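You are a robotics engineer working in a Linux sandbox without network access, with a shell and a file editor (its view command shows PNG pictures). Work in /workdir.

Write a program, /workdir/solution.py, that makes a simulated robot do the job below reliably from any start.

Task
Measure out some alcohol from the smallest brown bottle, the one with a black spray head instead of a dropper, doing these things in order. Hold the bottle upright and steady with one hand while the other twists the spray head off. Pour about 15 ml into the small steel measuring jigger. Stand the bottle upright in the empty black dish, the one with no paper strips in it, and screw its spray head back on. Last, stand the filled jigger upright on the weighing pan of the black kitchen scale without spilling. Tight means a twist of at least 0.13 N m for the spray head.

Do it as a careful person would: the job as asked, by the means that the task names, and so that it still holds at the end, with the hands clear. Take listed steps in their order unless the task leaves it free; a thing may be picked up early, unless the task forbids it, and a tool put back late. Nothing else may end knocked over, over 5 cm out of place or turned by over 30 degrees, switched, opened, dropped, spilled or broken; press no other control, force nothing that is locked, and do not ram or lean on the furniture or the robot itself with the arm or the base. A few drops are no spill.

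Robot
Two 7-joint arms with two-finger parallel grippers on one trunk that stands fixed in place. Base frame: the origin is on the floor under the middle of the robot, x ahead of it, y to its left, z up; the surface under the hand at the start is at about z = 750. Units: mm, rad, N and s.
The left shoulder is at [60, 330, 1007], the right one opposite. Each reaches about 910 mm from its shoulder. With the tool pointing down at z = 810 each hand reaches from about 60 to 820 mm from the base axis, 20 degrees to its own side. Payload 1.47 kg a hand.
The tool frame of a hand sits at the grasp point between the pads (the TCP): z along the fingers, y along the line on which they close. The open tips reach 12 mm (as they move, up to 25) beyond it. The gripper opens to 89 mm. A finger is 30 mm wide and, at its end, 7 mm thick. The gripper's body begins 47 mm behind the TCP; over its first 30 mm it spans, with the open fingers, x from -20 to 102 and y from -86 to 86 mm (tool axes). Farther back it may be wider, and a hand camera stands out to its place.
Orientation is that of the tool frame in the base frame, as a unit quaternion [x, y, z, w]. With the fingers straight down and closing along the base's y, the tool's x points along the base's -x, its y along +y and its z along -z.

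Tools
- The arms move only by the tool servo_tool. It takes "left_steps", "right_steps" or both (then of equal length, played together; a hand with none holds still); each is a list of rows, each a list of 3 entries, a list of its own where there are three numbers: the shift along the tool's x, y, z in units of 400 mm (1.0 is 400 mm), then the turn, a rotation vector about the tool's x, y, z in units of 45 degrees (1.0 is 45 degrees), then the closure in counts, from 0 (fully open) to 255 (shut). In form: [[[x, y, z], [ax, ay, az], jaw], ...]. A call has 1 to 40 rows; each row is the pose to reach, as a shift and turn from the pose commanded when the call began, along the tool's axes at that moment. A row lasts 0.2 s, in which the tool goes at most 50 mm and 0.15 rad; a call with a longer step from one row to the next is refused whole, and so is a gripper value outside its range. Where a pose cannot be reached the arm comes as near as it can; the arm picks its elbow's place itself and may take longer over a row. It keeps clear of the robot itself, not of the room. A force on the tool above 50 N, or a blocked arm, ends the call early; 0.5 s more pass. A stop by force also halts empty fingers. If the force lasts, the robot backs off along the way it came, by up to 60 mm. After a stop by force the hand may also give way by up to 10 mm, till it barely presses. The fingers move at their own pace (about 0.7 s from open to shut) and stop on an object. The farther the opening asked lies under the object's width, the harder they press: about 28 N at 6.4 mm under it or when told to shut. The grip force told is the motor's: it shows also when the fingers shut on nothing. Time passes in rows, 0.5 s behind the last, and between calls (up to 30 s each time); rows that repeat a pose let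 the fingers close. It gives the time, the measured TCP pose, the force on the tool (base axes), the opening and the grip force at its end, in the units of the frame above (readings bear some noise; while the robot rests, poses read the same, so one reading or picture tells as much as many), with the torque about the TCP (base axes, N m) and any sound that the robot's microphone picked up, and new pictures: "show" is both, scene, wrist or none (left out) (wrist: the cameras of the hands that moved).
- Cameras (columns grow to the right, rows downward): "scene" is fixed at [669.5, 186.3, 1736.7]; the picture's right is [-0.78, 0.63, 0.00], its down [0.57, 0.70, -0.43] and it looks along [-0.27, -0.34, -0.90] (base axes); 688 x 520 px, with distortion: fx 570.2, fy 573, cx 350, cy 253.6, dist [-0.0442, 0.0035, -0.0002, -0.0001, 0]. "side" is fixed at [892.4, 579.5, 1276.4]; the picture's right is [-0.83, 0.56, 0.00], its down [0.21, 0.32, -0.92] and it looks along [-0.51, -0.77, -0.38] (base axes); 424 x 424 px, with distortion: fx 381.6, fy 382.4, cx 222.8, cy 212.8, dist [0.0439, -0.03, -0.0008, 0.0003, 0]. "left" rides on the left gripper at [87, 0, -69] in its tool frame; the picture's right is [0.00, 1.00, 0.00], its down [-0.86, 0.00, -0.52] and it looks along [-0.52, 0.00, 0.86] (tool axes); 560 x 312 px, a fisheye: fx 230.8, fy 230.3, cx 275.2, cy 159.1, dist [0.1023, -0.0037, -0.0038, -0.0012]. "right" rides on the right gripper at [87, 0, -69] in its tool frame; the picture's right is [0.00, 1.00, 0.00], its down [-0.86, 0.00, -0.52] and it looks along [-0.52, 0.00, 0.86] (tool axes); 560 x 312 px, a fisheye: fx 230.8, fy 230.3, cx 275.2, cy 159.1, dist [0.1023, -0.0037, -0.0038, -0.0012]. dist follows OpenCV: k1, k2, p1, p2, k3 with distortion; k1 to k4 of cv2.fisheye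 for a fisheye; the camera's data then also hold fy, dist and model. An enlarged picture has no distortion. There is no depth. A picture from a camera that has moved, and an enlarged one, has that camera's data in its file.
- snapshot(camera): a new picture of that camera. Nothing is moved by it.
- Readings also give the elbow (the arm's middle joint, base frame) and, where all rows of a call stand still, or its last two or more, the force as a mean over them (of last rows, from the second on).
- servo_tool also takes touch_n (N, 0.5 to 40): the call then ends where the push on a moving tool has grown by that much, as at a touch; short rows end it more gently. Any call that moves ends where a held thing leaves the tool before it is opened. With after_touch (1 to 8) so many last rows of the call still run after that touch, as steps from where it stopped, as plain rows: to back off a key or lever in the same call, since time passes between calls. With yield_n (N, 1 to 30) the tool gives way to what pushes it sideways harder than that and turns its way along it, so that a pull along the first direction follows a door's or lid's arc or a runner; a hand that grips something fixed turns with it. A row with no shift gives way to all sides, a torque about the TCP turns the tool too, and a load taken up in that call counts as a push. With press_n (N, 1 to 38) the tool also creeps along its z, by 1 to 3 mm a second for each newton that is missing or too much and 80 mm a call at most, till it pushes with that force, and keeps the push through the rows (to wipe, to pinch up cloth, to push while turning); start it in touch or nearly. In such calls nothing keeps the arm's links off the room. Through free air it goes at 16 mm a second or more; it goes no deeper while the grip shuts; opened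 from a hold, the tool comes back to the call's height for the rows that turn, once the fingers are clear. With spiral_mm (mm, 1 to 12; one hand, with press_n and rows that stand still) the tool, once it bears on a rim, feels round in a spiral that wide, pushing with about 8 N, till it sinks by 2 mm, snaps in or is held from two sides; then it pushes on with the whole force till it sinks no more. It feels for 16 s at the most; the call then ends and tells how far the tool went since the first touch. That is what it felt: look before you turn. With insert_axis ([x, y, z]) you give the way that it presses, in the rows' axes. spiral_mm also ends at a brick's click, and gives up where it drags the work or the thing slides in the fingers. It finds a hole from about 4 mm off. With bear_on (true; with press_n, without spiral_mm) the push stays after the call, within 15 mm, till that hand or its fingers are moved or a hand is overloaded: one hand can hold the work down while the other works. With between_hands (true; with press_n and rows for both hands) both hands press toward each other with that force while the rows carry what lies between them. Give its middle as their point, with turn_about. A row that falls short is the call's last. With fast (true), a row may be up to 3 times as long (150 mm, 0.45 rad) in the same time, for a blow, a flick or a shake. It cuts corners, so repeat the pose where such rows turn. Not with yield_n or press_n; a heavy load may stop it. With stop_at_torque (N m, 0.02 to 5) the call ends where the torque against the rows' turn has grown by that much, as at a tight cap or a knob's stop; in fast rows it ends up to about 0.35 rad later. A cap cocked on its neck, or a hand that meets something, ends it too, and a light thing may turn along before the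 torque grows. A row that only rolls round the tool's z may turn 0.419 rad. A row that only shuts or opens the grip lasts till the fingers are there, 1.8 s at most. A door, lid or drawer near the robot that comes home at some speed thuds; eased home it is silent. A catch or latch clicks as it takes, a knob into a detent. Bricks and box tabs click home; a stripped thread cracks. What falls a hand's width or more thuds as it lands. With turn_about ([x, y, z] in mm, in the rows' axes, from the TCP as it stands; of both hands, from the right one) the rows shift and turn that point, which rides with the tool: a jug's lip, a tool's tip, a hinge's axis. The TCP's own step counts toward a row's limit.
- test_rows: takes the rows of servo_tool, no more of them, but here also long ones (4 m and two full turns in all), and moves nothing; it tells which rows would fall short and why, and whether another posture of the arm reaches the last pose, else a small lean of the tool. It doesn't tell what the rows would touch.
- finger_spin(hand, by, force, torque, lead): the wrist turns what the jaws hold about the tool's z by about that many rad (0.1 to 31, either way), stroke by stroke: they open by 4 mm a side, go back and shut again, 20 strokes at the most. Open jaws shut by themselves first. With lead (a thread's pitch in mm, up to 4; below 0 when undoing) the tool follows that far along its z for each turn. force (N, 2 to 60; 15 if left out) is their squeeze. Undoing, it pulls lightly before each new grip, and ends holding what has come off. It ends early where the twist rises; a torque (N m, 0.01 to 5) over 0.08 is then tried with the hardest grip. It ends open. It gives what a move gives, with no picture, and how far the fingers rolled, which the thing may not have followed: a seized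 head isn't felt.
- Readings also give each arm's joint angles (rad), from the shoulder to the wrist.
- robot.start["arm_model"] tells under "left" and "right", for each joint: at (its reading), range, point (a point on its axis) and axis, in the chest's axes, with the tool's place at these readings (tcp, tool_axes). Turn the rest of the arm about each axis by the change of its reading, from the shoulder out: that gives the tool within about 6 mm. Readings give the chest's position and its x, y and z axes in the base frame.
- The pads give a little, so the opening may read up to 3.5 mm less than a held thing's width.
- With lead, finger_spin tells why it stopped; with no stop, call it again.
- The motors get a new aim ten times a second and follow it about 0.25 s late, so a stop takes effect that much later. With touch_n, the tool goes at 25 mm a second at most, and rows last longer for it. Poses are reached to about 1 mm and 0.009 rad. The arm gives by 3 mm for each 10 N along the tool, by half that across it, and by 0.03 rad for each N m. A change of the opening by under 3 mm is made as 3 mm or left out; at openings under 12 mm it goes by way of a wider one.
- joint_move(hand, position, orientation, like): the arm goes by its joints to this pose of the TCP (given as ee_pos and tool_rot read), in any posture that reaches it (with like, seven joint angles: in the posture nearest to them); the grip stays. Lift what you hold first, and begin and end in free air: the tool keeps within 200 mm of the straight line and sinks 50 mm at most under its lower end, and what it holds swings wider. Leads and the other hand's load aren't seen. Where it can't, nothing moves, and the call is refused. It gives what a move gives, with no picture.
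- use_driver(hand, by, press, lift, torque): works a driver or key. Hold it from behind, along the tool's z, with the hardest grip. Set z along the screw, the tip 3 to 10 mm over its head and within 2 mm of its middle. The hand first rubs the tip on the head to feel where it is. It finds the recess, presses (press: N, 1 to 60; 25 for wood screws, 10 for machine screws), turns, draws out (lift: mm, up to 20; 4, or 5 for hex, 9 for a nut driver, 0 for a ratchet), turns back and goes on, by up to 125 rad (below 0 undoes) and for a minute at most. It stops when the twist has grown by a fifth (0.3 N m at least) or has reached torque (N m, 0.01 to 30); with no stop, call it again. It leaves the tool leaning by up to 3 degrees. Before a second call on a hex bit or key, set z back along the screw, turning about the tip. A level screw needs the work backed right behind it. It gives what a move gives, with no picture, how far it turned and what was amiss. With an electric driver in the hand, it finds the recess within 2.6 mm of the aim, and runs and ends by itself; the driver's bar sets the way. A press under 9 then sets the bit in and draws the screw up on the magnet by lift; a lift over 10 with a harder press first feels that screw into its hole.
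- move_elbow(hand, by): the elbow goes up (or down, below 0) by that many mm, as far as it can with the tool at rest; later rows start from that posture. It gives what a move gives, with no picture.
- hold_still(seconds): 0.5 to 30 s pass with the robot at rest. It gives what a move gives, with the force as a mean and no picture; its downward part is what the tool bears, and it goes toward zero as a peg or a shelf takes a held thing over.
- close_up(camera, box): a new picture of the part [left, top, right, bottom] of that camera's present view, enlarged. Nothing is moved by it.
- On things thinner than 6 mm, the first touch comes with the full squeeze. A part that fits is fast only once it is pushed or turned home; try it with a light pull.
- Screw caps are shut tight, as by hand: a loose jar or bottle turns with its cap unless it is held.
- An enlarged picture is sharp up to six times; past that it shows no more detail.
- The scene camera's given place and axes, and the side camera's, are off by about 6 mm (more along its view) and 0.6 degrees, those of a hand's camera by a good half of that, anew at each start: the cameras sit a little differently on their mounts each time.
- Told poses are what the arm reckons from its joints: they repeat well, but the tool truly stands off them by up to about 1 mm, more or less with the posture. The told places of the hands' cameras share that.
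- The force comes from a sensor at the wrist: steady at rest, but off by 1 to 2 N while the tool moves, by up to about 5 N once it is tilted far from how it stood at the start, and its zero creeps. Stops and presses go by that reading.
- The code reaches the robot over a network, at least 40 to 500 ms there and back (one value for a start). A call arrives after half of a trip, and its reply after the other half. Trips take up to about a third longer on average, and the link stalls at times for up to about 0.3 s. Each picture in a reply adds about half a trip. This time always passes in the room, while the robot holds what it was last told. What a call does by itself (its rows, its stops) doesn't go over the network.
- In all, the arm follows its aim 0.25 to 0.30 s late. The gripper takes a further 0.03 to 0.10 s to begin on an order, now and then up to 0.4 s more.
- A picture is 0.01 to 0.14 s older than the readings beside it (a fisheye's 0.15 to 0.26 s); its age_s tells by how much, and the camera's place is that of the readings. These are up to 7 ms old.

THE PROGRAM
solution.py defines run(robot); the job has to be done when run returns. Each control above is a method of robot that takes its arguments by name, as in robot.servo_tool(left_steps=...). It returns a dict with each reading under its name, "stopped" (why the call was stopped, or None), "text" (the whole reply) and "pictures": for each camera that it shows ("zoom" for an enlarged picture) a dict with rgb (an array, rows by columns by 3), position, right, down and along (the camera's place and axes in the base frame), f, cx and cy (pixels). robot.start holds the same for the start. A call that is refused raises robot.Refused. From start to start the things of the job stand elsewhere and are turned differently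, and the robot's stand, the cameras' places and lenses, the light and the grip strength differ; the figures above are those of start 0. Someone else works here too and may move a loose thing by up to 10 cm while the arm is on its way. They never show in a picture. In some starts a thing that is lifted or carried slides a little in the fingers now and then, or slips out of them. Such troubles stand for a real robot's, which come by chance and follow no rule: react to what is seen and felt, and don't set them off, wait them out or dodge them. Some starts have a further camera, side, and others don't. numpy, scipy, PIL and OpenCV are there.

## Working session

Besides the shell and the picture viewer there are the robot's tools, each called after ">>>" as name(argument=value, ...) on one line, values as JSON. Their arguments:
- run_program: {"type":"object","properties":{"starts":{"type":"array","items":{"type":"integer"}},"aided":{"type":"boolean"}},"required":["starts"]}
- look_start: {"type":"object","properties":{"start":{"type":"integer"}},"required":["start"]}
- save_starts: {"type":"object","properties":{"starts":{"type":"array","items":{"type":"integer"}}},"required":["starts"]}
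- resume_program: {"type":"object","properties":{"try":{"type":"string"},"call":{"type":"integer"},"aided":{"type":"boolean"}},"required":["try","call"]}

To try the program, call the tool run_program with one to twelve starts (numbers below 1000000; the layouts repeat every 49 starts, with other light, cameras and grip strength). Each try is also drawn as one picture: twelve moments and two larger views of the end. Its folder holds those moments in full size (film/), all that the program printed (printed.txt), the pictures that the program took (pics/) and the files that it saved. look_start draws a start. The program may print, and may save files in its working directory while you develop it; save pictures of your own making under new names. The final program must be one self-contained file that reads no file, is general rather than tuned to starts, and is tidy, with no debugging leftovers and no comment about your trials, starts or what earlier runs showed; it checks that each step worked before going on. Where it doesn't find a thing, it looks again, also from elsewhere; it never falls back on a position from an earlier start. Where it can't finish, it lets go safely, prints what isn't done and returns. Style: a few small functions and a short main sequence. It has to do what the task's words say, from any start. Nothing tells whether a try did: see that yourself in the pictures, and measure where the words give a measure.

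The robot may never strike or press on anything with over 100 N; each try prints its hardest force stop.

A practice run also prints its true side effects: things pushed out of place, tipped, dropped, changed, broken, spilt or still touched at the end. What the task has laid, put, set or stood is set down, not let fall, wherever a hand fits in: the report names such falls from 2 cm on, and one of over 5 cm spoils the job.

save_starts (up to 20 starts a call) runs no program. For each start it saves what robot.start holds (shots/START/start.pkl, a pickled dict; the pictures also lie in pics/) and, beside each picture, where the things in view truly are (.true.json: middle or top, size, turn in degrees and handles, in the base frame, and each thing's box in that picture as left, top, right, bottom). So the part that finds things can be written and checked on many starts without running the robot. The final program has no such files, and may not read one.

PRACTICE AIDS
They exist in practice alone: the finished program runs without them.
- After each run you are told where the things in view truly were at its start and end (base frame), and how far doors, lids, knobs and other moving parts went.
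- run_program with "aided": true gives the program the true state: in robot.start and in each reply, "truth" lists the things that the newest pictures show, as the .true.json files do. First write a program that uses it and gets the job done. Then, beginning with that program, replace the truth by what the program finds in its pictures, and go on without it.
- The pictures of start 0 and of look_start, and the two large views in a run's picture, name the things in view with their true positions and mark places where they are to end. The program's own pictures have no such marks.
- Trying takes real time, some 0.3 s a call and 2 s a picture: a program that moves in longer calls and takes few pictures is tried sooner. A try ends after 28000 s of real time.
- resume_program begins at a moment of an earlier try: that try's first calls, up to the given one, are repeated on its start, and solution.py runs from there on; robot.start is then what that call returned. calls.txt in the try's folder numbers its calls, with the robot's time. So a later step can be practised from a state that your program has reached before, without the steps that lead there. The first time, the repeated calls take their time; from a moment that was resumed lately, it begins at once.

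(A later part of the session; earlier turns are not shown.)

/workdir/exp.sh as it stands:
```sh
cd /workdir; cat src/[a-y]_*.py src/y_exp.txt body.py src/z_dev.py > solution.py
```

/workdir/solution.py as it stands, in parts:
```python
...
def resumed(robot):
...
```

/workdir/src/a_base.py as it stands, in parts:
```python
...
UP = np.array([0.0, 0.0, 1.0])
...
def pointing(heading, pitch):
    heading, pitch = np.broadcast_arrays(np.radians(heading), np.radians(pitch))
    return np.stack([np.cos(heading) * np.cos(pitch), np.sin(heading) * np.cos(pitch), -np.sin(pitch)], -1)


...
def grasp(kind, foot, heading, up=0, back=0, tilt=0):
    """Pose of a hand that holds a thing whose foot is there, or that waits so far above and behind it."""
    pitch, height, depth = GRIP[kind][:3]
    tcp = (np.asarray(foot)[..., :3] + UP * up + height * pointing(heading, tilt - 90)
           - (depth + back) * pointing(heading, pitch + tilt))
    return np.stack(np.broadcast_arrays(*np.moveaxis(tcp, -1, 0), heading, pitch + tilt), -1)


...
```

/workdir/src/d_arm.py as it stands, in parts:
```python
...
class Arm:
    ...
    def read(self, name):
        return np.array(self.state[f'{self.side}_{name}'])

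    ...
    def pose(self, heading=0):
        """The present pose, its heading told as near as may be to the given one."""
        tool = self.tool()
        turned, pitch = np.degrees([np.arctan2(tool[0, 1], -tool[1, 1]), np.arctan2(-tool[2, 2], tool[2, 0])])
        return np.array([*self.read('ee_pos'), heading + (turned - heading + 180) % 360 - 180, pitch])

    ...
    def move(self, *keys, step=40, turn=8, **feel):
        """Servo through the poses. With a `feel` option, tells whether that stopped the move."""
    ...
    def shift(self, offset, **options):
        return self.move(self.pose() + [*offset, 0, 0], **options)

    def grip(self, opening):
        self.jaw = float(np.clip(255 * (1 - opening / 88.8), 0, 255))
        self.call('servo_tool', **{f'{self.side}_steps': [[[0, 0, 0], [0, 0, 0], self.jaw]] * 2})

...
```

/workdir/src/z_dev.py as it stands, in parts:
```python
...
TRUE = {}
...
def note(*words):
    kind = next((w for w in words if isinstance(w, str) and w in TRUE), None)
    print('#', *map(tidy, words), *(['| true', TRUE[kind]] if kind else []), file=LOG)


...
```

```bash
cd /workdir && cat lg.py vis.py mont.py; ls runs; ls runs/018*; ls runs/018*/pics | head -80; python lg.py 18 100 200 q | cut -c1-220
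```

```text
import sys,re,glob
d=sorted(glob.glob('/workdir/runs/%03d_*'%int(sys.argv[1].split('_')[0])+(('t'+sys.argv[1].split('_')[1]) if '_' in sys.argv[1] else '')))[0]
a,b=(int(sys.argv[2]),int(sys.argv[3])) if len(sys.argv)>3 else (0,9999)
n=0
for l in open(d+'/log.txt'):
    if l[0]!='#': n=int(l.split()[0])
    if not a<=n<=b: continue
    l=l.rstrip()
    if 'None' in l[:12] and '[' not in l: continue
    if 'q' not in sys.argv: l=re.sub(r' q \[.*?\]','',l)
    l=re.sub(r'stopped in row \d+ \(\w+ hand\): (.{0,22})[^\[]*?(  |$)',r'STOP \1 ',l)
    print(re.sub(r' +',' ',l).replace('[ ','[').replace(', ',',').replace('servo ',''))
import numpy as np, cv2, json, glob, time, sys
from scipy.ndimage import map_coordinates, maximum_filter
np.set_printoptions(precision=2,suppress=True,linewidth=170)
TABLE=750.; UP=np.array([0,0,1.])
def load(f):
    p={k:(np.array(v) if isinstance(v,list) else v) for k,v in json.load(open(f[:-4]+'.json')).items()}
    p['rgb']=cv2.imread(f)[:,:,::-1].copy(); return p
def project(view, points):
    axes=np.array([view['right'],view['down'],view['along']])
    x,y,z=np.moveaxis((points-view['position'])@axes.T,-1,0)
    r=np.hypot(x,y)+1e-9; a=np.minimum(np.arctan2(r,z),1.5)
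    k=(a*np.polyval([*view['dist'][::-1],1],a*a) if view.get('model')=='fisheye' else np.tan(a))/r
    return view['cx']+view['f']*k*x, view['cy']+view.get('fy',view['f'])*k*y
def sample(view,image,points):
    u,v=project(view,points)
    return map_coordinates(image,[v,u],order=1,cval=np.nan)
def lathe(profile,rims):
    """profile: (z,r) rows; rims: (z,r,from,to) arcs, degrees from the side facing the camera"""
    rows=[(z0+(z1-z0)*t,r0+(r1-r0)*t,(r1-r0)/(z1-z0)) for z0,r0,z1,r1,n in profile for t in (np.arange(n)+.5)/n]
    z,r,slope=np.array(rows).T
    rz,rr,ra=np.array([(z,r,np.radians(a)) for z,r,a0,a1,n in rims for a in np.linspace(a0,a1,n)]).T
    def outline(at,eye):
        d=eye-at[:,None,:3]; az=np.arctan2(d[...,1],d[...,0])
        side=np.arccos(np.clip((r+slope*(d[...,2]-z))/np.hypot(d[...,0],d[...,1]),-1,1))
        a=np.hstack([az+side,az-side,az+ra])
        out=np.stack([np.cos(a),np.sin(a),0*a],-1)
        pts=at[:,None,:3]+out*np.r_[r,r,rr][:,None]+UP*np.r_[z,z,rz][:,None]
        return pts,out-UP*np.r_[slope,slope,0*rz][:,None]
    return outline
def slab(at,eye):
    t=np.linspace(-.8,.8,5); o=np.ones(5)
    p=np.r_[110*(o+0j)+85j*t,-110*o+85j*t,110*t+85j*o,110*t-85j*o]; n=np.repeat([1,-1,1j,-1j],5)
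    w=np.exp(1j*np.radians(at[:,3:4])); p,n=p*w,n*w
    pts=at[:,None,:3]+np.stack([p.real,p.imag,0*p.real],-1); n=np.stack([n.real,n.imag,0*n.real],-1)
    pts[...,2]+=np.where(((eye-pts)*n).sum(-1)>0,4,18)
    return pts,n
SHAPES=dict(
 bottle=lathe([(2,18.5,56,18.5,5),(68,11,82,11,2),(94,6.7,110,6.7,2)],[(1,18,-50,50,3),(110,6.7,150,210,2)]),
 jigger=lathe([(0,19.7,32,12.5,3),(32,12.5,85,19.7,5)],[(0,19.7,-50,50,3),(85,19.7,110,250,5)]),
 dish=lathe([(5,49,30,51.5,1)],[(30,51.5,90,270,9),(2,48,-50,50,5)]),
 scale=slab)
def tone(view,blur):
    g=view['rgb'].astype(np.float32).mean(2)
    return np.log(cv2.GaussianBlur(g,(0,0),max(blur,0.5))+20)
def match(shape,views,at,gap):
    total=count=0
    for v in views:
        pts,n=shape(at,v['position'])
        ray=pts-v['position']; dist=np.linalg.norm(ray,axis=-1,keepdims=True); ray/=dist
        n=n/np.linalg.norm(n,axis=-1,keepdims=True)
        n=n*gap/np.sqrt(np.maximum(1-(n*ray).sum(-1,keepdims=True)**2,0.1))
        im=tone(v,0.4*gap*v['f']/np.median(dist))
        c=np.tanh((sample(v,im,pts+n)-sample(v,im,pts-n))/0.6)
        total=total+np.nansum(c,1); count=count+np.isfinite(c).sum(1)
    return total/np.maximum(count,1.0*c.shape[1])
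def grid(centre,reach,step):
    return centre+np.stack(np.meshgrid(*[np.arange(-(r//step),r//step+1)*step for r in reach],indexing='ij'),-1)
def truth(s,name):
    import pickle
    for f in glob.glob(f'/workdir/shots/{s%49}/pics/*.true.json'):
        j=json.load(open(f)); j=j if isinstance(j,list) else j['things']
        for t in j:
            if t['name']==name: return np.array(t['centre'])
NAMES=dict(bottle='spray bottle',jigger='jigger',dish='empty dish',scale='kitchen scale')
if __name__=='__main__':
  for d in sys.argv[1:]:
    s=int(d.split('start')[1]); views=[load(f) for f in sorted(glob.glob(d+'/pics/*t.png')) if '/000' not in f][:4]
    for k,step in (('bottle',4),('jigger',4),('dish',6),('scale',15)):
        t=time.time()
        G=grid([600,0,TABLE,0],[400,550,0,90*(k=='scale')],step)
        S=match(SHAPES[k],views,G.reshape(-1,4),step*.8).reshape(G.shape[:-1])
        pk=(S==maximum_filter(S,int(60/step)+3)); o=np.argsort(-S[pk])[:4]
        print(s,k,truth(s,NAMES[k])[:2],*[(G[pk][i][:2].astype(int).tolist(),round(S[pk][i],2).item()) for i in o],round(time.time()-t,1))
import sys, cv2, numpy as np
out=sys.argv[1]; cols=int(sys.argv[2]); w=int(sys.argv[3]); fs=sys.argv[4:]
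ims=[]
for f in fs:
    im=cv2.imread(f)
    im=cv2.resize(im,(w,int(im.shape[0]*w/im.shape[1])),interpolation=cv2.INTER_AREA if w<im.shape[1] else cv2.INTER_CUBIC)
    cv2.putText(im,'/'.join(f.replace('pics/','').split('/')[-2:])[:-4],(4,14),0,0.45,(0,255,0),1)
    ims.append(im)
h=max(i.shape[0] for i in ims)
ims=[np.pad(i,((0,h-i.shape[0]),(0,0),(0,0))) for i in ims]
while len(ims)%cols: ims.append(ims[0]*0)
cv2.imwrite(out,np.vstack([np.hstack(ims[i:i+cols]) for i in range(0,len(ims),cols)]))
003_start0
004_start0
005_start0
006_start18
007_start18
008_start18
009_start18
010_start18
011_start18
012_start18
013_start18
014_start18
015_start0
015_start1
015_start21
016_start0
017_start0
018_start0
019_start0
020_start0
021_start0
calls.txt
film
film.png
log.txt
pics
printed.txt
solution.py
000_left.json
000_left.png
000_right.json
000_right.png
000_scene.json
000_scene.png
000_side.json
000_side.png
002_left.json
002_left.png
005_left.json
005_left.png
007_right.json
007_right.png
010_right.json
010_right.png
015_right.json
015_right.png
016_zoom.json
016_zoom.png
032_right.json
032_right.png
033_zoom.json
033_zoom.png
038_right.json
038_right.png
039_zoom.json
039_zoom.png
055_right.json
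055_right.png
056_zoom.json
056_zoom.png
063_left.json
063_left.png
064_zoom.json
064_zoom.png
069_zoom.json
069_zoom.png
072_zoom.json
072_zoom.png
108_zoom.json
108_zoom.png
109_zoom.json
109_zoom.png
115_zoom.json
115_zoom.png
117_left.json
117_left.png
118_zoom.json
118_zoom.png
121_zoom.json
121_zoom.png
123_zoom.json
123_zoom.png
125_zoom.json
125_zoom.png
127_zoom.json
127_zoom.png
129_zoom.json
129_zoom.png
131_zoom.json
131_zoom.png
133_zoom.json
133_zoom.png
135_zoom.json
135_zoom.png
138_zoom.json
138_zoom.png
140_zoom.json
140_zoom.png
142_zoom.json
142_zoom.png
144_zoom.json
144_zoom.png
146_zoom.json
146_zoom.png
148_zoom.json
148_zoom.png
150_zoom.json
150_zoom.png
100 190.2 l [520.8 -80.7 867.2 14. 73.8] F [-0.4 0.4 -1. ] Tz -0.02 w 36.3 q [-0. 0.9 1.2 1.6 -1.2 1.2 1.7] bottle[523,-80,817,59,-45]
# level 0.97 [558.3 -71.2 752.6] 30.00 0.85
# pour 59.00 0.00
102 191.6 l [521.1 -80.9 865.9 14.5 75.5] F [-0.4 0.6 -1.1] Tz -0.02 w 36.3 q [-0. 0.9 1.2 1.6 -1.1 1.2 1.7] bottle[523,-81,817,61,-46]
# level 0.97 [558.3 -70.9 752. ] 30.00 0.88
# pour 60.50 0.00
104 192.9 l [521.3 -80.9 865.5 14. 77. ] F [-0.4 0.7 -1. ] Tz -0.02 w 36.3 q [-0. 0.9 1.2 1.6 -1.1 1.2 1.6] bottle[523,-81,817,62,-48]
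# level 0.97 [558.3 -70.8 752.3] 30.00 0.88
# pour 62.00 0.00
106 194.3 l [520.7 -81.2 863.6 13.9 78.8] F [-0.3 0.6 -0.7] Tz -0.01 w 36.3 q [-0. 0.9 1.2 1.6 -1.1 1.3 1.6] bottle[522,-81,816,64,-49]
# level 0.97 [558.6 -70.8 751.9] 30.00 0.89
# pour 63.50 0.00
108 195.6 l [520.6 -81.2 862.2 14.4 79.5] F [-0.6 0.4 -0.8] Tz -0.01 w 36.3 q [-0. 0.9 1.2 1.6 -1.1 1.3 1.6] bottle[522,-81,814,64,-49]
# level 0.97 [558.3 -71.5 752.3] 30.00 0.89
# pour 65.00 0.00
110 197.2 l [519.9 -80.1 862.4 13.9 81.9] F [-0.6 0.6 -0.8] Tz -0.02 w 36.3 q [-0.1 0.9 1.2 1.6 -1.1 1.3 1.6] bottle[521,-80,816,67,-52]
# level 0.97 [558.3 -71.5 752. ] 30.00 0.90
# pour 66.50 0.00
112 198.5 l [521.3 -81.1 861.1 14. 83.1] F [-0.3 0.7 -1. ] Tz -0.01 w 36.3 q [-0. 1. 1.2 1.5 -1. 1.3 1.6] bottle[522,-81,815,68,-53]
# level 0.96 [558.3 -71.2 751.9] 30.00 0.88
# pour 68.00 0.00
114 199.8 l [520.2 -80.6 862.1 14. 84.1] F [-0.6 0.3 -1.1] Tz -0.01 w 36.3 q [-0.1 1. 1.2 1.5 -1. 1.3 1.5] bottle[521,-80,816,69,-54]
# level 0.96 [558.6 -70.9 752.5] 30.00 0.87
# pour 69.50 0.00
116 201.2 l [520.2 -80.9 860.7 14.3 86.4] F [-0.7 0.4 -0.9] Tz -0.01 w 36.3 q [-0. 1. 1.2 1.5 -1. 1.3 1.5] bottle[521,-81,816,71,-55]
# level 0.97 [558.6 -71.2 752.2] 30.50 0.89
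# pour 71.00 0.22
118 202.5 l [521.3 -81.6 860.6 14.1 87.3] F [-0.3 0.4 -1. ] Tz -0.01 w 36.3 q [-0.1 1. 1.2 1.5 -1. 1.3 1.5] bottle[522,-81,817,72,-57]
# level 0.97 [558.6 -70.9 751.9] 30.50 0.89
# pour 72.50 0.22
120 203.9 l [519.7 -80.6 861.3 14.3 88.9] F [-0.4 0.5 -1. ] Tz 0.0 w 36.3 q [-0.1 1. 1.2 1.5 -1. 1.3 1.5] bottle[520,-81,818,74,-58]
121 None l close bottle[520,-80,818,74,-58]
# level 0.97 [559. -70.8 752.7] 30.50 0.89
# pour 74.00 0.22
122 205.3 l [521.1 -80.7 860.2 14.1 90.4] F [-0.3 0.5 -0.9] Tz 0.0 w 36.3 q [-0.1 1. 1.2 1.5 -1. 1.3 1.5] bottle[522,-81,818,75,-60]
123 None l close bottle[521,-81,818,75,-60]
# level 0.96 [558.7 -70.8 752.4] 30.00 0.48
# pour 75.50 0.00
124 206.7 l [521.2 -80.6 861.3 14.1 92.1] F [-0.5 0.4 -1. ] Tz 0.01 w 36.3 q [-0. 1. 1.2 1.4 -0.9 1.4 1.5] bottle[521,-81,820,77,-61]
# level 0.92 [558.9 -71.2 752.8] 30.50 0.40
# pour 77.00 0.22
126 208.0 l [520.9 -80.9 861.7 14.1 93.7] F [-0.4 0.8 -0.8] Tz 0.01 w 36.3 q [-0. 1.1 1.2 1.4 -0.9 1.4 1.4] bottle[521,-81,821,79,-63]
# level 0.91 [559.3 -70.5 752.3] 33.50 0.34
# pour 78.50 1.57
128 209.3 l [521.1 -80.9 861.2 13.6 94.7] F [-0.5 0.4 -1. ] Tz 0.01 w 36.3 q [-0. 1.1 1.2 1.4 -0.9 1.4 1.4] bottle[521,-81,821,80,-65]
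# level 0.91 [559. -70.9 753. ] 38.50 0.71
# pour 80.00 4.03
130 210.9 l [521.6 -80.7 862.8 14.3 96.7] F [-0.6 0.6 -0.8] Tz 0.01 w 36.3 q [-0. 1.1 1.2 1.4 -0.9 1.4 1.4] bottle[521,-81,824,82,-66]
# level 0.88 [559. -70.8 752.4] 40.50 0.27
# pour 81.50 5.09
132 212.2 l [521.9 -80.6 862.6 14.2 97.8] F [-0.5 0.6 -1. ] Tz 0.02 w 36.3 q [-0. 1.1 1.2 1.3 -0.9 1.4 1.4] bottle[521,-81,825,83,-67]
133 None l close bottle[521,-81,824,83,-67]
# level 0.88 [559.2 -71.2 752.5] 45.00 0.61
# pour 83.00 7.64
134 213.5 l [521.7 -80.8 863.3 14.2 99.8] F [-0.5 0.7 -0.9] Tz 0.02 w 36.3 q [-0. 1.1 1.2 1.3 -0.8 1.4 1.4] bottle[521,-81,827,85,-70]
# level 0.90 [559.3 -71.2 753. ] 48.50 0.59
# pour 84.50 9.79
136 214.9 l [522.4 -79.9 863.7 14.2 100.9] F [-0.3 0.6 -0.5] Tz 0.02 w 36.3 q [-0. 1.1 1.2 1.3 -0.8 1.4 1.4] bottle[522,-80,828,86,-71]
137 None l close bottle[521,-80,828,86,-71]
# level 0.88 [559.2 -71.2 752.8] 52.00 0.61
# pour 86.00 12.09
138 216.2 l [522. -80.9 863.8 13.7 102.6] F [-0.4 0.5 -0.9] Tz 0.02 w 36.3 q [-0. 1.1 1.2 1.2 -0.8 1.5 1.3] bottle[521,-81,829,88,-73]
# level 0.77 [559.6 -70.9 753. ] 55.00 0.59
# pour 87.50 14.19
140 219.6 l [524. -79.5 879.5 14.2 60.1] F [-0.9 0.5 -1. ] Tz -0.05 w 36.3 q [0. 0.8 1.1 1.7 -1.3 1.2 1.8] bottle[528,-79,827,45,-37]
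# level 0.82 [557.7 -70.8 752.9] 31.00 0.21
# poured 0.44
142 221.9 l [545.7 -75.2 913.1 14.3 14.8] F [-1.2 0.7 -1.3] Tz -0.14 w 36.3 q [0.4 0.7 0.8 1.9 -1.9 1.5 2.3] bottle[552,-74,871,0,-27]
# put bottle [429. -165. 755. 0.] 0.12 -29.33 | true [552,-74,871,0,-27]
143 224.7 l [421.7 -159.5 921.4 -29.5 15.1] F [-1.3 0.7 -1. ] Tz 0.01 w 36.3 q [0.2 0.4 1. 2.3 -2.4 1. 2.4] bottle[427,-164,880,0,-71]
144 226.2 l [397.4 -147.9 905. -29.5 15.1] F [-1. 0.4 -1. ] Tz 0.02 w 36.3 q [0.2 0.4 1. 2.3 -2.4 1.1 2.5] bottle[403,-152,863,0,-71]
# into dish 0 | true [425,-166,750,0,-12]
146 228.6 l [422.9 -161.3 858.1 -29.3 14.8] F [-1.2 0.3 -1.2] Tz 0.04 w 36.3 q [0.3 0.6 0.9 2.3 -2.5 1.2 2.5] bottle[428,-165,816,0,-71]
# into dish 0 | true [425,-166,750,0,-12]
148 230.5 l [421.8 -161.2 808.8 -29.2 14.7] F [-1.2 0.6 -1. ] Tz 0.01 w 36.3 q [0.3 0.8 0.8 2.2 -2.6 1.3 2.5] bottle[427,-165,767,0,-71]
149 232.8 l [422.1 -161.6 797. -29.3 15.3] F [-1.1 0.3 -0.3] Tz 0.03 w 36.3 q [0.4 0.8 0.8 2.2 -2.6 1.3 2.5] STOP the force on the tool bottle[428,-166,755,0,-71]
150 236.1 r joint [429.1 -164.8 998. -29.1 89.9] F [-0.4 -0.4 0.4] Tz 0.01 w 22.1 q [-1.6 0.4 2.2 2.2 -0.4 1.2 1.3] bottle[428,-165,755,0,-71] head[428,-164,915,0,-47]
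151 237.4 r [428.7 -165.7 937.4 -29.5 89.9] F [-0.5 -0.1 0.6] Tz 0.0 w 22.1 q [-1.6 0.4 2.1 2.3 -0.4 1.1 1.3] bottle[428,-166,755,0,-71] head[428,-165,854,0,-47]
152 None l close head[428,-166,854,0,-47]
153 None r close head[428,-165,855,0,-47]
154 243.0 r [428.6 -164.2 873.8 -29.1 89.9] F [-0.7 -0.5 0.5] Tz 0.0 w 22.1 q [-1.5 0.2 1.9 2.4 -0.3 0.8 1.2] head[428,-164,791,0,-47]
155 244.9 r [429.3 -165.3 866.1 5.4 90.1] F [-0.5 -0.4 0.8] Tz 0.01 w 22.1 q [-1.3 0.3 1.8 2.4 -0.4 0.8 0.6] head[428,-166,783,0,-12]
156 246.9 r [429.6 -164.9 859.8 5.8 90.1] F [-0.6 -0.7 1.2] Tz 0.01 w 22.1 q [-1.3 0.3 1.7 2.4 -0.4 0.8 0.6] STOP the force on the tool head[429,-166,777,0,-12]
157 248.1 r [429.6 -164.9 859.8 5.8 90.1] F [-0.6 -0.5 1. ] Tz 0.02 w 32.0 q [-1.3 0.3 1.7 2.4 -0.4 0.8 0.6] head[423,-167,772,16,-9]
158 249.2 r [428.3 -165.7 850. 5.8 90.1] F [-0.2 -0.6 0.6] Tz 0.01 w 32.0 q [-1.3 0.3 1.7 2.4 -0.4 0.8 0.6]
159 250.7 r [428.3 -165.5 850. 5.8 90.1] F [-0.6 0.1 0.5] Tz 0.01 w 22.1 q [-1.3 0.3 1.7 2.4 -0.4 0.8 0.6] head[423,-166,772,15,-9]
160 251.8 r [428.1 -165.2 850.1 0.7 90.1] F [-0.5 -0.5 0.6] Tz 0.01 w 22.1 q [-1.3 0.3 1.7 2.4 -0.4 0.8 0.7] STOP the torque grew by the bottle[427,-165,755,0,-73] head[423,-165,773,14,-11]
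161 253.0 r [428.2 -165.2 850.1 0.7 90.1] F [-0.6 -0.6 0.6] Tz 0.01 w 44.9 q [-1.3 0.3 1.7 2.4 -0.4 0.8 0.7] head[423,-165,772,14,-12]
163 254.9 r [427.9 -165.1 1000.6 0.6 90.1] F [-0.9 -0.7 0.2] Tz 0.0 w 44.9 q [-1.6 0.5 2.1 2.2 -0.4 1.3 0.8]
164 256.4 r [428. -165.1 1000.5 0.6 90.1] F [-0.8 -0.6 0.4] Tz 0.0 w 88.8 q [-1.6 0.5 2.1 2.2 -0.4 1.3 0.8]
165 259.4 r joint [400. -519.5 1099.6 39.8 65.1] F [-1.2 -0.2 0.3] Tz -0.05 w 88.8 q [-2.1 1.4 2.3 2.1 -0.8 1.7 -0.4] head[424,-165,772,12,-12]
166 260.7 l [422.1 -161.3 797. -30. 15.3] F [-1.2 0.6 0.1] Tz 0.02 w 62.3 q [0.3 0.8 0.8 2.2 -2.6 1.3 2.5] bottle[428,-166,755,0,-73] head[428,-166,768,0,-12]
167 262.8 l [346.3 -118.8 849.9 -29.1 15.3] F [-1.2 1. 0.1] Tz -0.03 w 62.3 q [0.3 0.5 1. 2.5 -2.4 1.3 2.6]
168 264.2 l [346.7 -118.5 850.7 -29.1 15.3] F [-1. 0.8 -0.1] Tz -0.03 w 88.8 q [0.3 0.5 1. 2.5 -2.4 1.3 2.6]
# sight bottle 0.69 0.56 [426. -164. 755. 0.] | true [428,-166,755,0,-73]
171 267.1 l [371.5 -132.6 1001.7 -29.1 14.8] F [-1. 0.8 -0.2] Tz -0.02 w 88.8 q [0. -0.1 1.1 2.4 -2.1 0.7 2.5]
# take jigger ((0.92 left -7.18) (0.70 right 86.05)) | true [559,-71,750,0,156]
172 273.2 l joint [400.2 520.3 1099.3 -39.8 65. ] F [-0.4 0.7 0.1] Tz -0.01 w 88.8 q [0.7 -0.9 -0.9 2.1 -0.4 1.4 -0.8]
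173 276.7 r joint [554.2 -128.2 1008.9 86.2 30.1] F [-1. -0.5 0.7] Tz -0.14 w 88.8 q [-1.2 0.4 1.4 2.1 0.8 0.9 -1.9]
174 278.4 r [552.4 -152.5 862.6 86. 29.8] F [-1.4 -0.6 0.7] Tz -0.18 w 88.8 q [-1. 0.7 1.1 2.2 0.7 0.7 -2.1]
# sight jigger 0.66 0.30 [560. -72. 750. 0.] | true [559,-71,750,0,156]
177 280.1 r [552.4 -152.5 862.8 85.8 29.9] F [-1.3 -0.5 0.6] Tz -0.16 w 59.6 q [-1. 0.7 1.1 2.2 0.7 0.7 -2.1]
178 282.1 r [559.2 -76.3 787.9 86.1 30.2] F [-1.2 -0.2 0.2] Tz -0.17 w 59.6 q [-0.7 1. 1. 2.1 0.7 0.4 -2.2]
179 283.6 r [559.4 -76.7 788.2 86. 30.2] F [-1. -0.7 0.3] Tz -0.14 w 30.4 q [-0.7 1. 1. 2.1 0.7 0.4 -2.2] jigger[560,-71,750,0,156]
180 287.7 r [559. -76.8 913.6 85.9 30.2] F [-1.5 -0.6 0.1] Tz -0.19 w 30.8 q [-0.9 0.7 1.2 2.1 0.8 0.6 -2. ] jigger[559,-71,870,3,158]
# put jigger [387. 84. 768. 0.] 0.35 93.74 | true [559,-71,870,3,158]
181 290.7 r [386.8 79.5 931.3 93.7 29.9] F [-1.1 -0.8 0. ] Tz -0.15 w 30.8 q [-0.8 0.7 1.6 2.4 1.1 0.2 -2.1] jigger[386,85,887,3,165]
182 292.1 r [389.4 53.2 921.3 93.7 29.9] F [-1.3 -0.5 -0.2] Tz -0.18 w 30.8 q [-0.9 0.7 1.6 2.5 1. 0.2 -2.1] jigger[389,59,877,3,165]
183 None r snaps jigger[389,58,877,3,165]
# into scale 0 | true [370,80,750,0,-90]
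184 294.0 r [386.9 80.1 866.1 94. 30. ] F [-1. -0.8 0. ] Tz -0.13 w 30.8 q [-0.6 0.9 1.4 2.4 1.1 0. -2.3] jigger[386,85,822,3,166]
# into scale 0 | true [370,80,750,0,-90]
186 295.8 r [387.6 79.6 818.9 93.4 30. ] F [-1.1 -0.5 0. ] Tz -0.15 w 30.8 q [-0.6 1.1 1.4 2.4 1.1 -0.1 -2.4] jigger[387,85,775,3,165]
187 297.7 r [387.6 79.7 811.9 93.5 30. ] F [-1.2 -0.9 0.7] Tz -0.19 w 30.8 q [-0.6 1.1 1.4 2.4 1. -0.1 -2.4] STOP the force on the tool jigger[387,85,768,3,165]
188 299.2 r [387.6 79.7 811.9 94. 30. ] F [-1. -0.9 0.3] Tz -0.13 w 60.0 q [-0.6 1.1 1.4 2.4 1. -0.1 -2.4] jigger[386,82,768,0,163]
189 301.2 r [391.4 1.4 881.5 93.5 30.1] F [-1.2 -0.5 0.4] Tz -0.17 w 60.0 q [-1. 0.7 1.6 2.5 1. 0.3 -2.2]
190 302.7 r [391.5 1.4 881.4 93.3 30.1] F [-1. -0.9 0.5] Tz -0.15 w 88.8 q [-1. 0.7 1.6 2.5 1. 0.3 -2.2]
# sight jigger 0.47 0.23 [399. 6.5 768. 0. ] | true [386,82,768,0,163]
193 304.8 r [390. 27.8 1026.6 93.5 30.1] F [-1.1 -0.8 0.5] Tz -0.15 w 88.8 q [-1.4 0.5 2.1 2.4 0.9 0.5 -1.7]
194 307.9 r joint [400.6 -519.6 1100.1 40. 64.9] F [-0.8 -0.3 0.4] Tz -0.02 w 88.8 q [-2.5 0.9 2.2 2.1 -0.4 1.4 -0.8]
```

```bash
cd /workdir && cat > body.py <<'EOF'
START=0
def run(robot):
    scene=resumed(robot); h,a=scene.arms; hd=-29.3
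    rng=np.random.default_rng(1)
    P=np.array([428.5,-165.5,755.,0])
    a.move(grasp('head',P,hd,15))
    for i in range(70):
        place=P+[*rng.uniform(-1.8,1.8,2),0,0]
        a.move(grasp('head',place,hd,15),step=5)
        a.move(grasp('head',place,hd,6),step=1.5,touch_n=2.5)
        note('PECK',*(a.pose()[:3]-P[:3]-[0,0,93]),*a.read('ft_force'))
        a.shift(UP*(15+848-a.pose()[2]),step=5)
EOF
sh exp.sh
```

```text
(no output)
```

>>> resume_program(try="018_start0", call=155, aided=true)

```text
start 0: the program ran to its end; ended at 518 s after 211 calls; force stops 0; side effects: spray is still touched; spray/cap is still touched; picture: runs/022_start0/film.png
truly, at the start (base frame, mm): spray bottle middle [725.0, -194.0, 790.0], turned -50.0 degrees; jigger middle [768.0, -117.0, 793.0], turned 130.0 degrees; empty dish middle [425.0, -166.0, 765.0], turned -12.0 degrees; kitchen scale pan top [388.0, 80.0, 768.0], turned -90.0 degrees; kitchen scale middle [370.0, 80.0, 759.0], turned -90.0 degrees; kitchen scale tare button middle [284.0, 25.0, 769.0], slid to -0.0 (shut 0.0, open 2.0); spray button middle [725.0, -194.0, 854.0], slid to -0.0 (shut 0.0, open 4.0)
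truly, at the end (base frame, mm): spray bottle middle [428.0, -166.0, 795.0], turned -72.0 degrees; jigger middle [559.0, -71.0, 793.0], turned 156.0 degrees; empty dish middle [425.0, -166.0, 765.0], turned -12.0 degrees; kitchen scale pan top [388.0, 80.0, 768.0], turned -90.0 degrees; spray button middle [428.0, -165.0, 875.0], slid to -0.0 (shut 0.0, open 4.0); spray head middle [428.0, -165.0, 822.0], turned -48.0 degrees; kitchen scale tare button middle [284.0, 25.0, 769.0], slid to -0.0 (shut 0.0, open 2.0); kitchen scale middle [370.0, 80.0, 759.0], turned -90.0 degrees; record card middle [598.0, 64.0, 751.0], turned -88.0 degrees; paper straw middle [695.0, -34.0, 754.0], turned -92.0 degrees; scent strip middle [733.0, -349.0, 783.0], turned -120.0 degrees; wipe sachet middle [759.0, -33.0, 751.0], turned 172.0 degrees; dish with the black cherry strip middle [768.0, -311.0, 765.0], turned -90.0 degrees; scent strip middle [762.0, -353.0, 779.0], turned -100.0 degrees; candle jar middle [689.0, -451.0, 798.0], turned -20.0 degrees; scent strip middle [775.0, -355.0, 780.0], turned -97.0 degrees
truly, parts that move: kitchen scale tare button slides from 0 (shut) to 2 (open) mm: -0 at the start, -0 to -0 on the way, -0 at the end; spray button slides from 0 (shut) to 4 (open) mm: -0 at the start, -0 to -0 on the way, -0 at the end
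```

```bash
cd /workdir && grep PECK runs/022_start0/log.txt | awk '{print $3,$4,$5,$6,$7,$8}' | sort -k3 -n | column -c 200; python - <<'EOF'
import numpy as np, cv2
d=np.array([[float(x) for x in l.split()[2:5]] for l in open('/workdir/runs/022_start0/log.txt') if 'PECK' in l])
im=np.full((500,500,3),255,np.uint8)
for x,y,z in d:
    c=(0,160,0) if z<8 else (0,0,255) if z>10.5 else (0,200,200)
    cv2.circle(im,(int(250+x*90),int(250-y*90)),5,c,-1); cv2.putText(im,'%.1f'%z,(int(255+x*90),int(250-y*90)),0,0.35,(0,0,0))
for k in range(-2,3): cv2.line(im,(250+k*90,0),(250+k*90,500),(220,220,220)); cv2.line(im,(0,250+k*90),(500,250+k*90),(220,220,220))
cv2.imwrite('/workdir/v/peck.png',im)
EOF
```

```text
bash: column: command not found
```

View /workdir/v/peck.png

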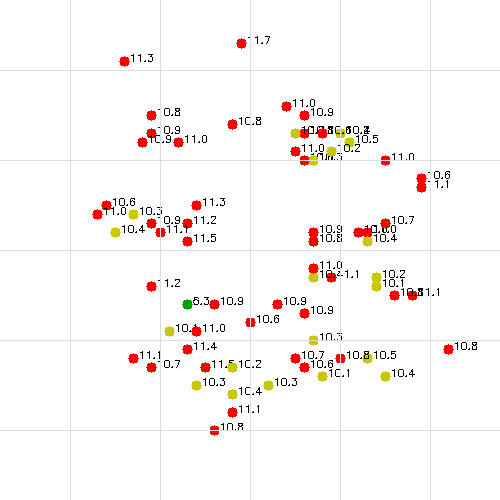

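```bash
cd /workdir && cat > body.py <<'EOF'
START=0
def collar(place,heading,up,ahead=0,tilt=0):
    foot=place[:3]+UP*(66+up)+ahead*pointing(heading,0)-66*pointing(heading,tilt-90)
    return grasp('head',foot,heading,tilt=tilt)
def run(robot):
    scene=resumed(robot); h,a=scene.arms; hd=-29.3
    for mode in ('free','press'):
      for off in ([0,0],[2,0],[0,-2.5],[-2,2],[-2.5,0],[0,2.5],[2,-2],[2,2]):
        P=np.array([*TRUE['bottle'][:2],755.,0])
        place=P+[*off,0,0]
        a.move(collar(place,hd,18,0),collar(place,hd,17,4,10),step=5)
        a.move(collar(place,hd,4,4,10),step=1.5,touch_n=3)
        up=a.pose()[2]-collar(place,hd,0,4,10)[2]
        if mode=='free':
            a.move(collar(place,hd,up+1,4,10))
        h.grip(46)
        if mode=='free':
            a.move(collar(place,hd,up+1,-3,10),collar(place,hd,up-1.5,-3,0),step=1,turn=1.5,touch_n=10)
        else:
            a.move(collar(place,hd,up,-3,10),collar(place,hd,up-1.5,-3,0),step=1,turn=1.5,press_n=2)
        mid=a.pose()[2]-848
        a.move(collar(place,hd,-2,-3),step=1.5,touch_n=3)
        note('DONE',mode,off,up,mid,a.pose()[2]-848,'bottle')
        a.shift(UP*(866-a.pose()[2]),step=4,touch_n=20)
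        h.grip(0)
EOF
sh exp.sh
```

```text
(no output)
```

>>> resume_program(try="018_start0", call=155, aided=true)

```text
start 0: the program ran to its end; ended at 464 s after 120 calls; force stops 0; side effects: spray is still touched; spray/cap is still touched; picture: runs/023_start0/film.png
truly, at the start (base frame, mm): spray bottle middle [725.0, -194.0, 790.0], turned -50.0 degrees; jigger middle [768.0, -117.0, 793.0], turned 130.0 degrees; empty dish middle [425.0, -166.0, 765.0], turned -12.0 degrees; kitchen scale pan top [388.0, 80.0, 768.0], turned -90.0 degrees; kitchen scale middle [370.0, 80.0, 759.0], turned -90.0 degrees; kitchen scale tare button middle [284.0, 25.0, 769.0], slid to -0.0 (shut 0.0, open 2.0); spray button middle [725.0, -194.0, 854.0], slid to -0.0 (shut 0.0, open 4.0)
truly, at the end (base frame, mm): spray bottle middle [455.0, -178.0, 795.0], turned -74.0 degrees; jigger middle [559.0, -71.0, 793.0], turned 156.0 degrees; empty dish middle [431.0, -169.0, 765.0], turned -12.0 degrees; kitchen scale pan top [388.0, 80.0, 768.0], turned -90.0 degrees; spray head middle [456.0, -177.0, 827.0], turned -49.0 degrees; spray button middle [446.0, -171.0, 879.0], slid to -0.0 (shut 0.0, open 4.0); kitchen scale tare button middle [284.0, 25.0, 769.0], slid to -0.0 (shut 0.0, open 2.0); kitchen scale middle [370.0, 80.0, 759.0], turned -90.0 degrees; record card middle [598.0, 64.0, 751.0], turned -88.0 degrees; paper straw middle [695.0, -34.0, 754.0], turned -92.0 degrees; scent strip middle [733.0, -349.0, 783.0], turned -120.0 degrees; wipe sachet middle [759.0, -33.0, 751.0], turned 172.0 degrees; dish with the black cherry strip middle [768.0, -311.0, 765.0], turned -90.0 degrees; scent strip middle [762.0, -353.0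, 779.0], turned -100.0 degrees; candle jar middle [689.0, -451.0, 798.0], turned -20.0 degrees; scent strip middle [775.0, -355.0, 780.0], turned -97.0 degrees
truly, parts that move: kitchen scale tare button slides from 0 (shut) to 2 (open) mm: -0 at the start, -0 to -0 on the way, -0 at the end; spray button slides from 0 (shut) to 4 (open) mm: -0 at the start, -0 to -0 on the way, -0 at the end
```

```bash
cd /workdir && grep -E "DONE|FAIL" runs/023_start0/log.txt; python lg.py 23 0 30
```

```text
# DONE free (0 0) 11.01 10.20 3.60 bottle | true [425, -165, 755, 0, -71]
# DONE free (2 0) 15.21 13.80 4.90 bottle | true [427, -166, 754, 6, -72]
# DONE free (0 -2.50) 16.51 15.20 5.10 bottle | true [430, -171, 753, 10, -74]
# DONE free (-2 2) 17.11 16.30 5.20 bottle | true [431, -169, 753, 12, -74]
# DONE free (-2.50 0) 16.21 15.10 5.20 bottle | true [432, -171, 753, 13, -74]
# DONE free (0 2.50) 16.31 15.40 12.10 bottle | true [436, -172, 754, 4, -75]
# DONE free (2 -2) 12.31 12.30 11.80 bottle | true [443, -175, 755, 0, -74]
# DONE free (2 2) 11.91 11.80 11.70 bottle | true [446, -175, 755, 0, -74]
# DONE press (0 0) 11.91 10.60 10.40 bottle | true [447, -176, 755, 0, -74]
# DONE press (2 0) 11.21 11.20 10.20 bottle | true [449, -176, 755, 0, -74]
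# DONE press (0 -2.50) 11.01 11.60 11.50 bottle | true [450, -178, 755, 0, -74]
# DONE press (-2 2) 10.81 10.60 10.50 bottle | true [449, -177, 755, 1, -74]
# DONE press (-2.50 0) 10.61 10.10 10.50 bottle | true [450, -177, 755, 1, -75]
# DONE press (0 2.50) 10.31 10.00 10.00 bottle | true [451, -177, 755, 1, -74]
# DONE press (2 -2) 12.91 10.20 9.90 bottle | true [453, -178, 755, 0, -75]
# DONE press (2 2) 9.21 9.10 9.20 bottle | true [455, -178, 755, 0, -74]
1 247.5 r [435.8 -170.4 864. -29.2 100. ] F [-0.9 -0.5 0.8] Tz -0.02 w 22.1 bottle[427,-165,755,0,-71] head[428,-167,780,10,-47]
2 249.3 r [435.5 -169.6 858.6 -29.2 100. ] F [-0.8 -0.7 1.3] Tz -0.01 w 22.1 STOP the force on the tool bottle[428,-165,755,0,-71] head[428,-166,775,10,-47]
3 250.4 r [435.4 -170.6 859.4 -29.2 100.1] F [-0.7 1. 0.4] Tz 0.0 w 22.1 bottle[428,-166,755,0,-71] head[428,-167,776,10,-47]
4 251.7 l [422.4 -161.9 797. -29.2 15.4] F [-1.2 0.6 -0.3] Tz 0.02 w 46.5 bottle[428,-166,755,1,-71]
5 255.5 r [425.4 -164.2 858.2 -29.3 89.9] F [-0.2 -0.9 0.3] Tz 0.0 w 22.1 bottle[426,-165,755,2,-71] head[425,-164,775,0,-47]
6 257.5 r [425.9 -164.6 851.6 -29.3 89.9] F [-0.9 -0.8 0.7] Tz 0.01 w 22.1 STOP the force on the tool bottle[425,-165,755,0,-71] head[425,-165,768,0,-47]
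# DONE free (0 0) 11.01 10.20 3.60 bottle | true [425,-165,755,0,-71]
7 259.2 r [425.2 -165.1 866.2 -29.3 89.9] F [-0.7 -0.6 -0.5] Tz 0.0 w 22.1 bottle[424,-165,770,0,-71] head[424,-165,783,0,-47]
8 260.5 l [421.9 -162.5 797.2 -29.4 15.4] F [-1.5 -0.1 -0.4] Tz 0.0 w 36.3 bottle[425,-165,770,0,-71] head[425,-165,783,0,-47]
9 261.9 r [434.4 -167.3 864.2 -29.4 99.9] F [-4.3 1.3 2.4] Tz -0.04 w 22.1 bottle[429,-164,767,3,-72] head[429,-165,781,3,-47]
10 263.3 r [434.4 -167.7 862.8 -29.4 100. ] F [-0.3 1.8 0. ] Tz 0.0 w 22.1 STOP the force on the tool bottle[429,-165,766,4,-72] head[429,-165,780,4,-47]
11 264.3 r [434.5 -168.9 863.9 -29.3 100.1] F [-1.3 2.7 -0.8] Tz -0.05 w 22.1 bottle[429,-166,767,4,-72] head[430,-166,781,4,-47]
12 265.6 l [425.2 -161.5 794.5 -29.2 16.3] F [-0.9 0.8 0. ] Tz -0.03 w 46.5 bottle[429,-168,767,3,-72] head[430,-168,781,3,-47]
13 269.3 r [425.3 -165.2 861.8 -29.1 90.1] F [-0.5 -0.5 -0.5] Tz 0.01 w 22.1 bottle[428,-167,763,6,-72] head[426,-167,778,6,-47]
14 271.7 r [424.2 -164.4 852.9 -29.1 90.1] F [-0.7 -0.9 0.6] Tz 0.0 w 22.1 STOP the force on the tool bottle[427,-166,754,6,-72] head[425,-166,769,6,-47]
# DONE free (2 0) 15.21 13.80 4.90 bottle | true [427,-166,754,6,-72]
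15 273.3 r [424.2 -164.3 865.7 -29.5 90. ] F [-0.7 -0.6 0.1] Tz 0.01 w 22.1 bottle[427,-166,767,7,-73] head[426,-165,781,7,-48]
16 274.6 l [424.3 -162.4 794.9 -29.3 16.3] F [-2.2 -1.4 -0.3] Tz -0.02 w 36.3 bottle[428,-165,767,7,-73] head[426,-164,782,7,-48]
17 276.1 r [435.2 -169.1 865.7 -29.2 99.9] F [-2.3 4.7 1.4] Tz -0.07 w 22.1 bottle[432,-167,769,1,-74] head[432,-167,783,0,-47]
18 277.4 r [435.2 -168.3 864.1 -29. 99.9] F [-0.5 0.3 0. ] Tz -0.02 w 22.1 STOP the force on the tool bottle[432,-166,768,1,-74] head[432,-166,782,1,-47]
19 278.5 r [435.3 -170.2 865.1 -29.5 100.1] F [-1.2 2.5 -0.3] Tz -0.01 w 22.1 bottle[432,-168,769,0,-74] head[432,-168,783,0,-48]
20 279.8 l [425.8 -162.5 793. -29.4 17.1] F [-1.1 0.7 -0.2] Tz -0.01 w 46.5 bottle[432,-170,769,0,-74] head[432,-170,783,0,-48]
21 283.4 r [426.1 -167.4 863.2 -29.3 89.9] F [-0.7 -0.8 -0.7] Tz 0.01 w 22.1 bottle[431,-171,763,10,-75] head[428,-169,779,10,-48]
22 286.0 r [425.6 -167.2 853.1 -29.3 89.9] F [-0.8 -1. -0.2] Tz 0.0 w 22.1 STOP the force on the tool bottle[430,-171,753,10,-74] head[428,-169,769,10,-48]
# DONE free (0 -2.50) 16.51 15.20 5.10 bottle | true [430,-171,753,10,-74]
23 287.6 r [425.7 -166.7 866.4 -29.3 89.9] F [-0.7 -0.7 -0.4] Tz 0.01 w 22.1 bottle[430,-170,766,10,-75] head[428,-169,782,10,-48]
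24 289.4 l [424.2 -163.9 793.4 -29.4 17.1] F [-2.2 -2. -0.3] Tz -0.03 w 37.3 bottle[431,-169,767,10,-74] head[429,-168,782,10,-48]
25 290.9 r [438.3 -171.1 865.4 -29. 99.7] F [1.3 -0.3 2.8] Tz -0.03 w 22.1 bottle[436,-170,768,2,-74] head[435,-169,782,2,-47]
26 292.3 r [437.9 -170.9 864.7 -29. 99.8] F [0.8 0.3 1.1] Tz -0.04 w 22.1 STOP the force on the tool head[435,-170,782,2,-47]
27 293.4 r [436.6 -171.4 864.6 -29.5 100. ] F [2.6 -0.1 -1.6] Tz 0.01 w 22.1 bottle[434,-170,768,2,-74] head[433,-170,782,2,-48]
28 294.6 l [424.9 -162.2 790.2 -29.5 17.5] F [-0.8 0.8 -0.1] Tz -0.04 w 46.0 bottle[432,-171,769,2,-73] head[432,-170,783,2,-48]
29 298.5 r [424.9 -165.7 864.3 -29.4 90.3] F [-0.9 -0.8 -0.5] Tz 0.01 w 22.1 bottle[430,-169,764,12,-74] head[428,-168,780,12,-48]
30 301.4 r [426.2 -165.7 853.2 -29.4 90.2] F [-1. -1. 1.5] Tz 0.01 w 22.1 STOP the force on the tool bottle[431,-169,753,12,-74] head[429,-168,769,12,-48]
# DONE free (-2 2) 17.11 16.30 5.20 bottle | true [431,-169,753,12,-74]
```

```bash
cd /workdir && cat > body.py <<'EOF'
START=0
def collar(place,heading,up,ahead=0,tilt=0):
    foot=place[:3]+UP*(66+up)+ahead*pointing(heading,0)-66*pointing(heading,tilt-90)
    return grasp('head',foot,heading,tilt=tilt)
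def run(robot):
    scene=resumed(robot); h,a=scene.arms; hd=-29.3
    for mode in ('free','press'):
      for off in ([0,0],[2,0],[0,-2.5],[-2,2],[-2.5,0],[0,2.5],[2,-2],[2,2],[-2,-2]):
        P=np.array([*TRUE['bottle'][:2],755.,0])
        place=P+[*off,0,0]
        a.move(collar(place,hd,18,0),collar(place,hd,17,4,10),step=5)
        a.move(collar(place,hd,4,4,10),step=1.5,touch_n=3)
        up=a.pose()[2]-collar(place,hd,0,4,10)[2]
        if mode=='free':
            a.move(collar(place,hd,up+1,4,10))
        h.grip(46)
        if mode=='free':
            a.move(collar(place,hd,up+1,-3,10),collar(place,hd,up-1.5,-3,0),step=1,turn=1.5,touch_n=10)
        else:
            a.move(collar(place,hd,up,-3,10),step=1,turn=1.5,press_n=2)
            a.move(collar(place,hd,up-1.5,-3,0),step=1,turn=1.5,touch_n=10)
        mid=a.pose()[2]-848
        a.move(collar(place,hd,6.5,-3),step=1.5,touch_n=3)
        note('DONE',mode,off,up,mid,a.pose()[2]-848,'bottle')
        a.shift(UP*(866-a.pose()[2]),step=4,touch_n=20)
        h.move(grasp('bottle',np.array([*TRUE['bottle'][:2],755.]),hd),step=2)
        h.grip(0)
EOF
sh exp.sh
```

```text
(no output)
```

>>> resume_program(try="018_start0", call=155, aided=true)

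```text
start 0: the program ran to its end; ended at 515 s after 162 calls; force stops 0; side effects: spray is still touched; spray/cap is still touched; picture: runs/024_start0/film.png
truly, at the start (base frame, mm): spray bottle middle [725.0, -194.0, 790.0], turned -50.0 degrees; jigger middle [768.0, -117.0, 793.0], turned 130.0 degrees; empty dish middle [425.0, -166.0, 765.0], turned -12.0 degrees; kitchen scale pan top [388.0, 80.0, 768.0], turned -90.0 degrees; kitchen scale middle [370.0, 80.0, 759.0], turned -90.0 degrees; kitchen scale tare button middle [284.0, 25.0, 769.0], slid to -0.0 (shut 0.0, open 2.0); spray button middle [725.0, -194.0, 854.0], slid to -0.0 (shut 0.0, open 4.0)
truly, at the end (base frame, mm): spray bottle middle [426.0, -182.0, 812.0], turned -76.0 degrees; jigger middle [559.0, -71.0, 793.0], turned 156.0 degrees; empty dish middle [425.0, -168.0, 765.0], turned -12.0 degrees; kitchen scale pan top [388.0, 80.0, 768.0], turned -90.0 degrees; spray button middle [414.0, -174.0, 877.0], slid to -0.0 (shut 0.0, open 4.0); spray head middle [424.0, -180.0, 826.0], turned -50.0 degrees; kitchen scale tare button middle [284.0, 25.0, 769.0], slid to -0.0 (shut 0.0, open 2.0); kitchen scale middle [370.0, 80.0, 759.0], turned -90.0 degrees; record card middle [598.0, 64.0, 751.0], turned -88.0 degrees; paper straw middle [695.0, -34.0, 754.0], turned -92.0 degrees; scent strip middle [733.0, -349.0, 783.0], turned -120.0 degrees; wipe sachet middle [759.0, -33.0, 751.0], turned 172.0 degrees; dish with the black cherry strip middle [768.0, -311.0, 765.0], turned -90.0 degrees; scent strip middle [762.0, -353.0, 779.0], turned -100.0 degrees; candle jar middle [689.0, -451.0, 798.0], turned -20.0 degrees; scent strip middle [775.0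, -355.0, 780.0], turned -97.0 degrees
truly, parts that move: kitchen scale tare button slides from 0 (shut) to 2 (open) mm: -0 at the start, -0 to -0 on the way, -0 at the end; spray button slides from 0 (shut) to 4 (open) mm: -0 at the start, -0 to -0 on the way, -0 at the end
```

```bash
cd /workdir && grep -E "DONE|FAIL" runs/024_start0/log.txt
```

```text
# DONE free (0 0) 11.41 10.00 6.50 bottle | true [426, -165, 755, 2, -71]
# DONE free (2 0) 11.61 10.40 5.70 bottle | true [426, -167, 755, 2, -73]
# DONE free (0 -2.50) 11.81 12.60 12.50 bottle | true [427, -169, 755, 2, -75]
# DONE free (-2 2) 11.71 10.60 6.30 bottle | true [425, -169, 754, 4, -76]
# DONE free (-2.50 0) 11.11 9.00 6.80 bottle | true [424, -170, 754, 5, -75]
# DONE free (0 2.50) 11.71 12.40 12.00 bottle | true [427, -170, 755, 1, -75]
# DONE free (2 -2) 14.91 13.80 11.60 bottle | true [429, -171, 755, 0, -75]
# DONE free (2 2) 12.71 11.90 11.40 bottle | true [430, -171, 755, 0, -73]
# DONE free (-2 -2) 11.51 11.30 11.30 bottle | true [429, -172, 755, 1, -73]
# DONE press (0 0) 10.11 11.60 11.10 bottle | true [429, -173, 755, 0, -74]
# DONE press (2 0) 12.71 11.00 7.30 bottle | true [428, -174, 755, 2, -75]
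# DONE press (0 -2.50) 12.51 12.00 11.70 bottle | true [427, -174, 754, 3, -74]
# DONE press (-2 2) 10.21 8.00 7.30 bottle | true [426, -172, 754, 4, -74]
# DONE press (-2.50 0) 10.51 8.70 6.50 bottle | true [425, -175, 754, 5, -75]
# DONE press (0 2.50) 10.11 11.60 2.80 bottle | true [420, -173, 756, 1, -76]
# DONE press (2 -2) 15.71 14.10 6.60 bottle | true [422, -176, 757, 6, -76]
# DONE press (2 2) 15.31 14.60 6.00 bottle | true [426, -178, 755, 12, -75]
# DONE press (-2 -2) 16.91 15.20 6.70 bottle | true [427, -181, 756, 12, -75]
```

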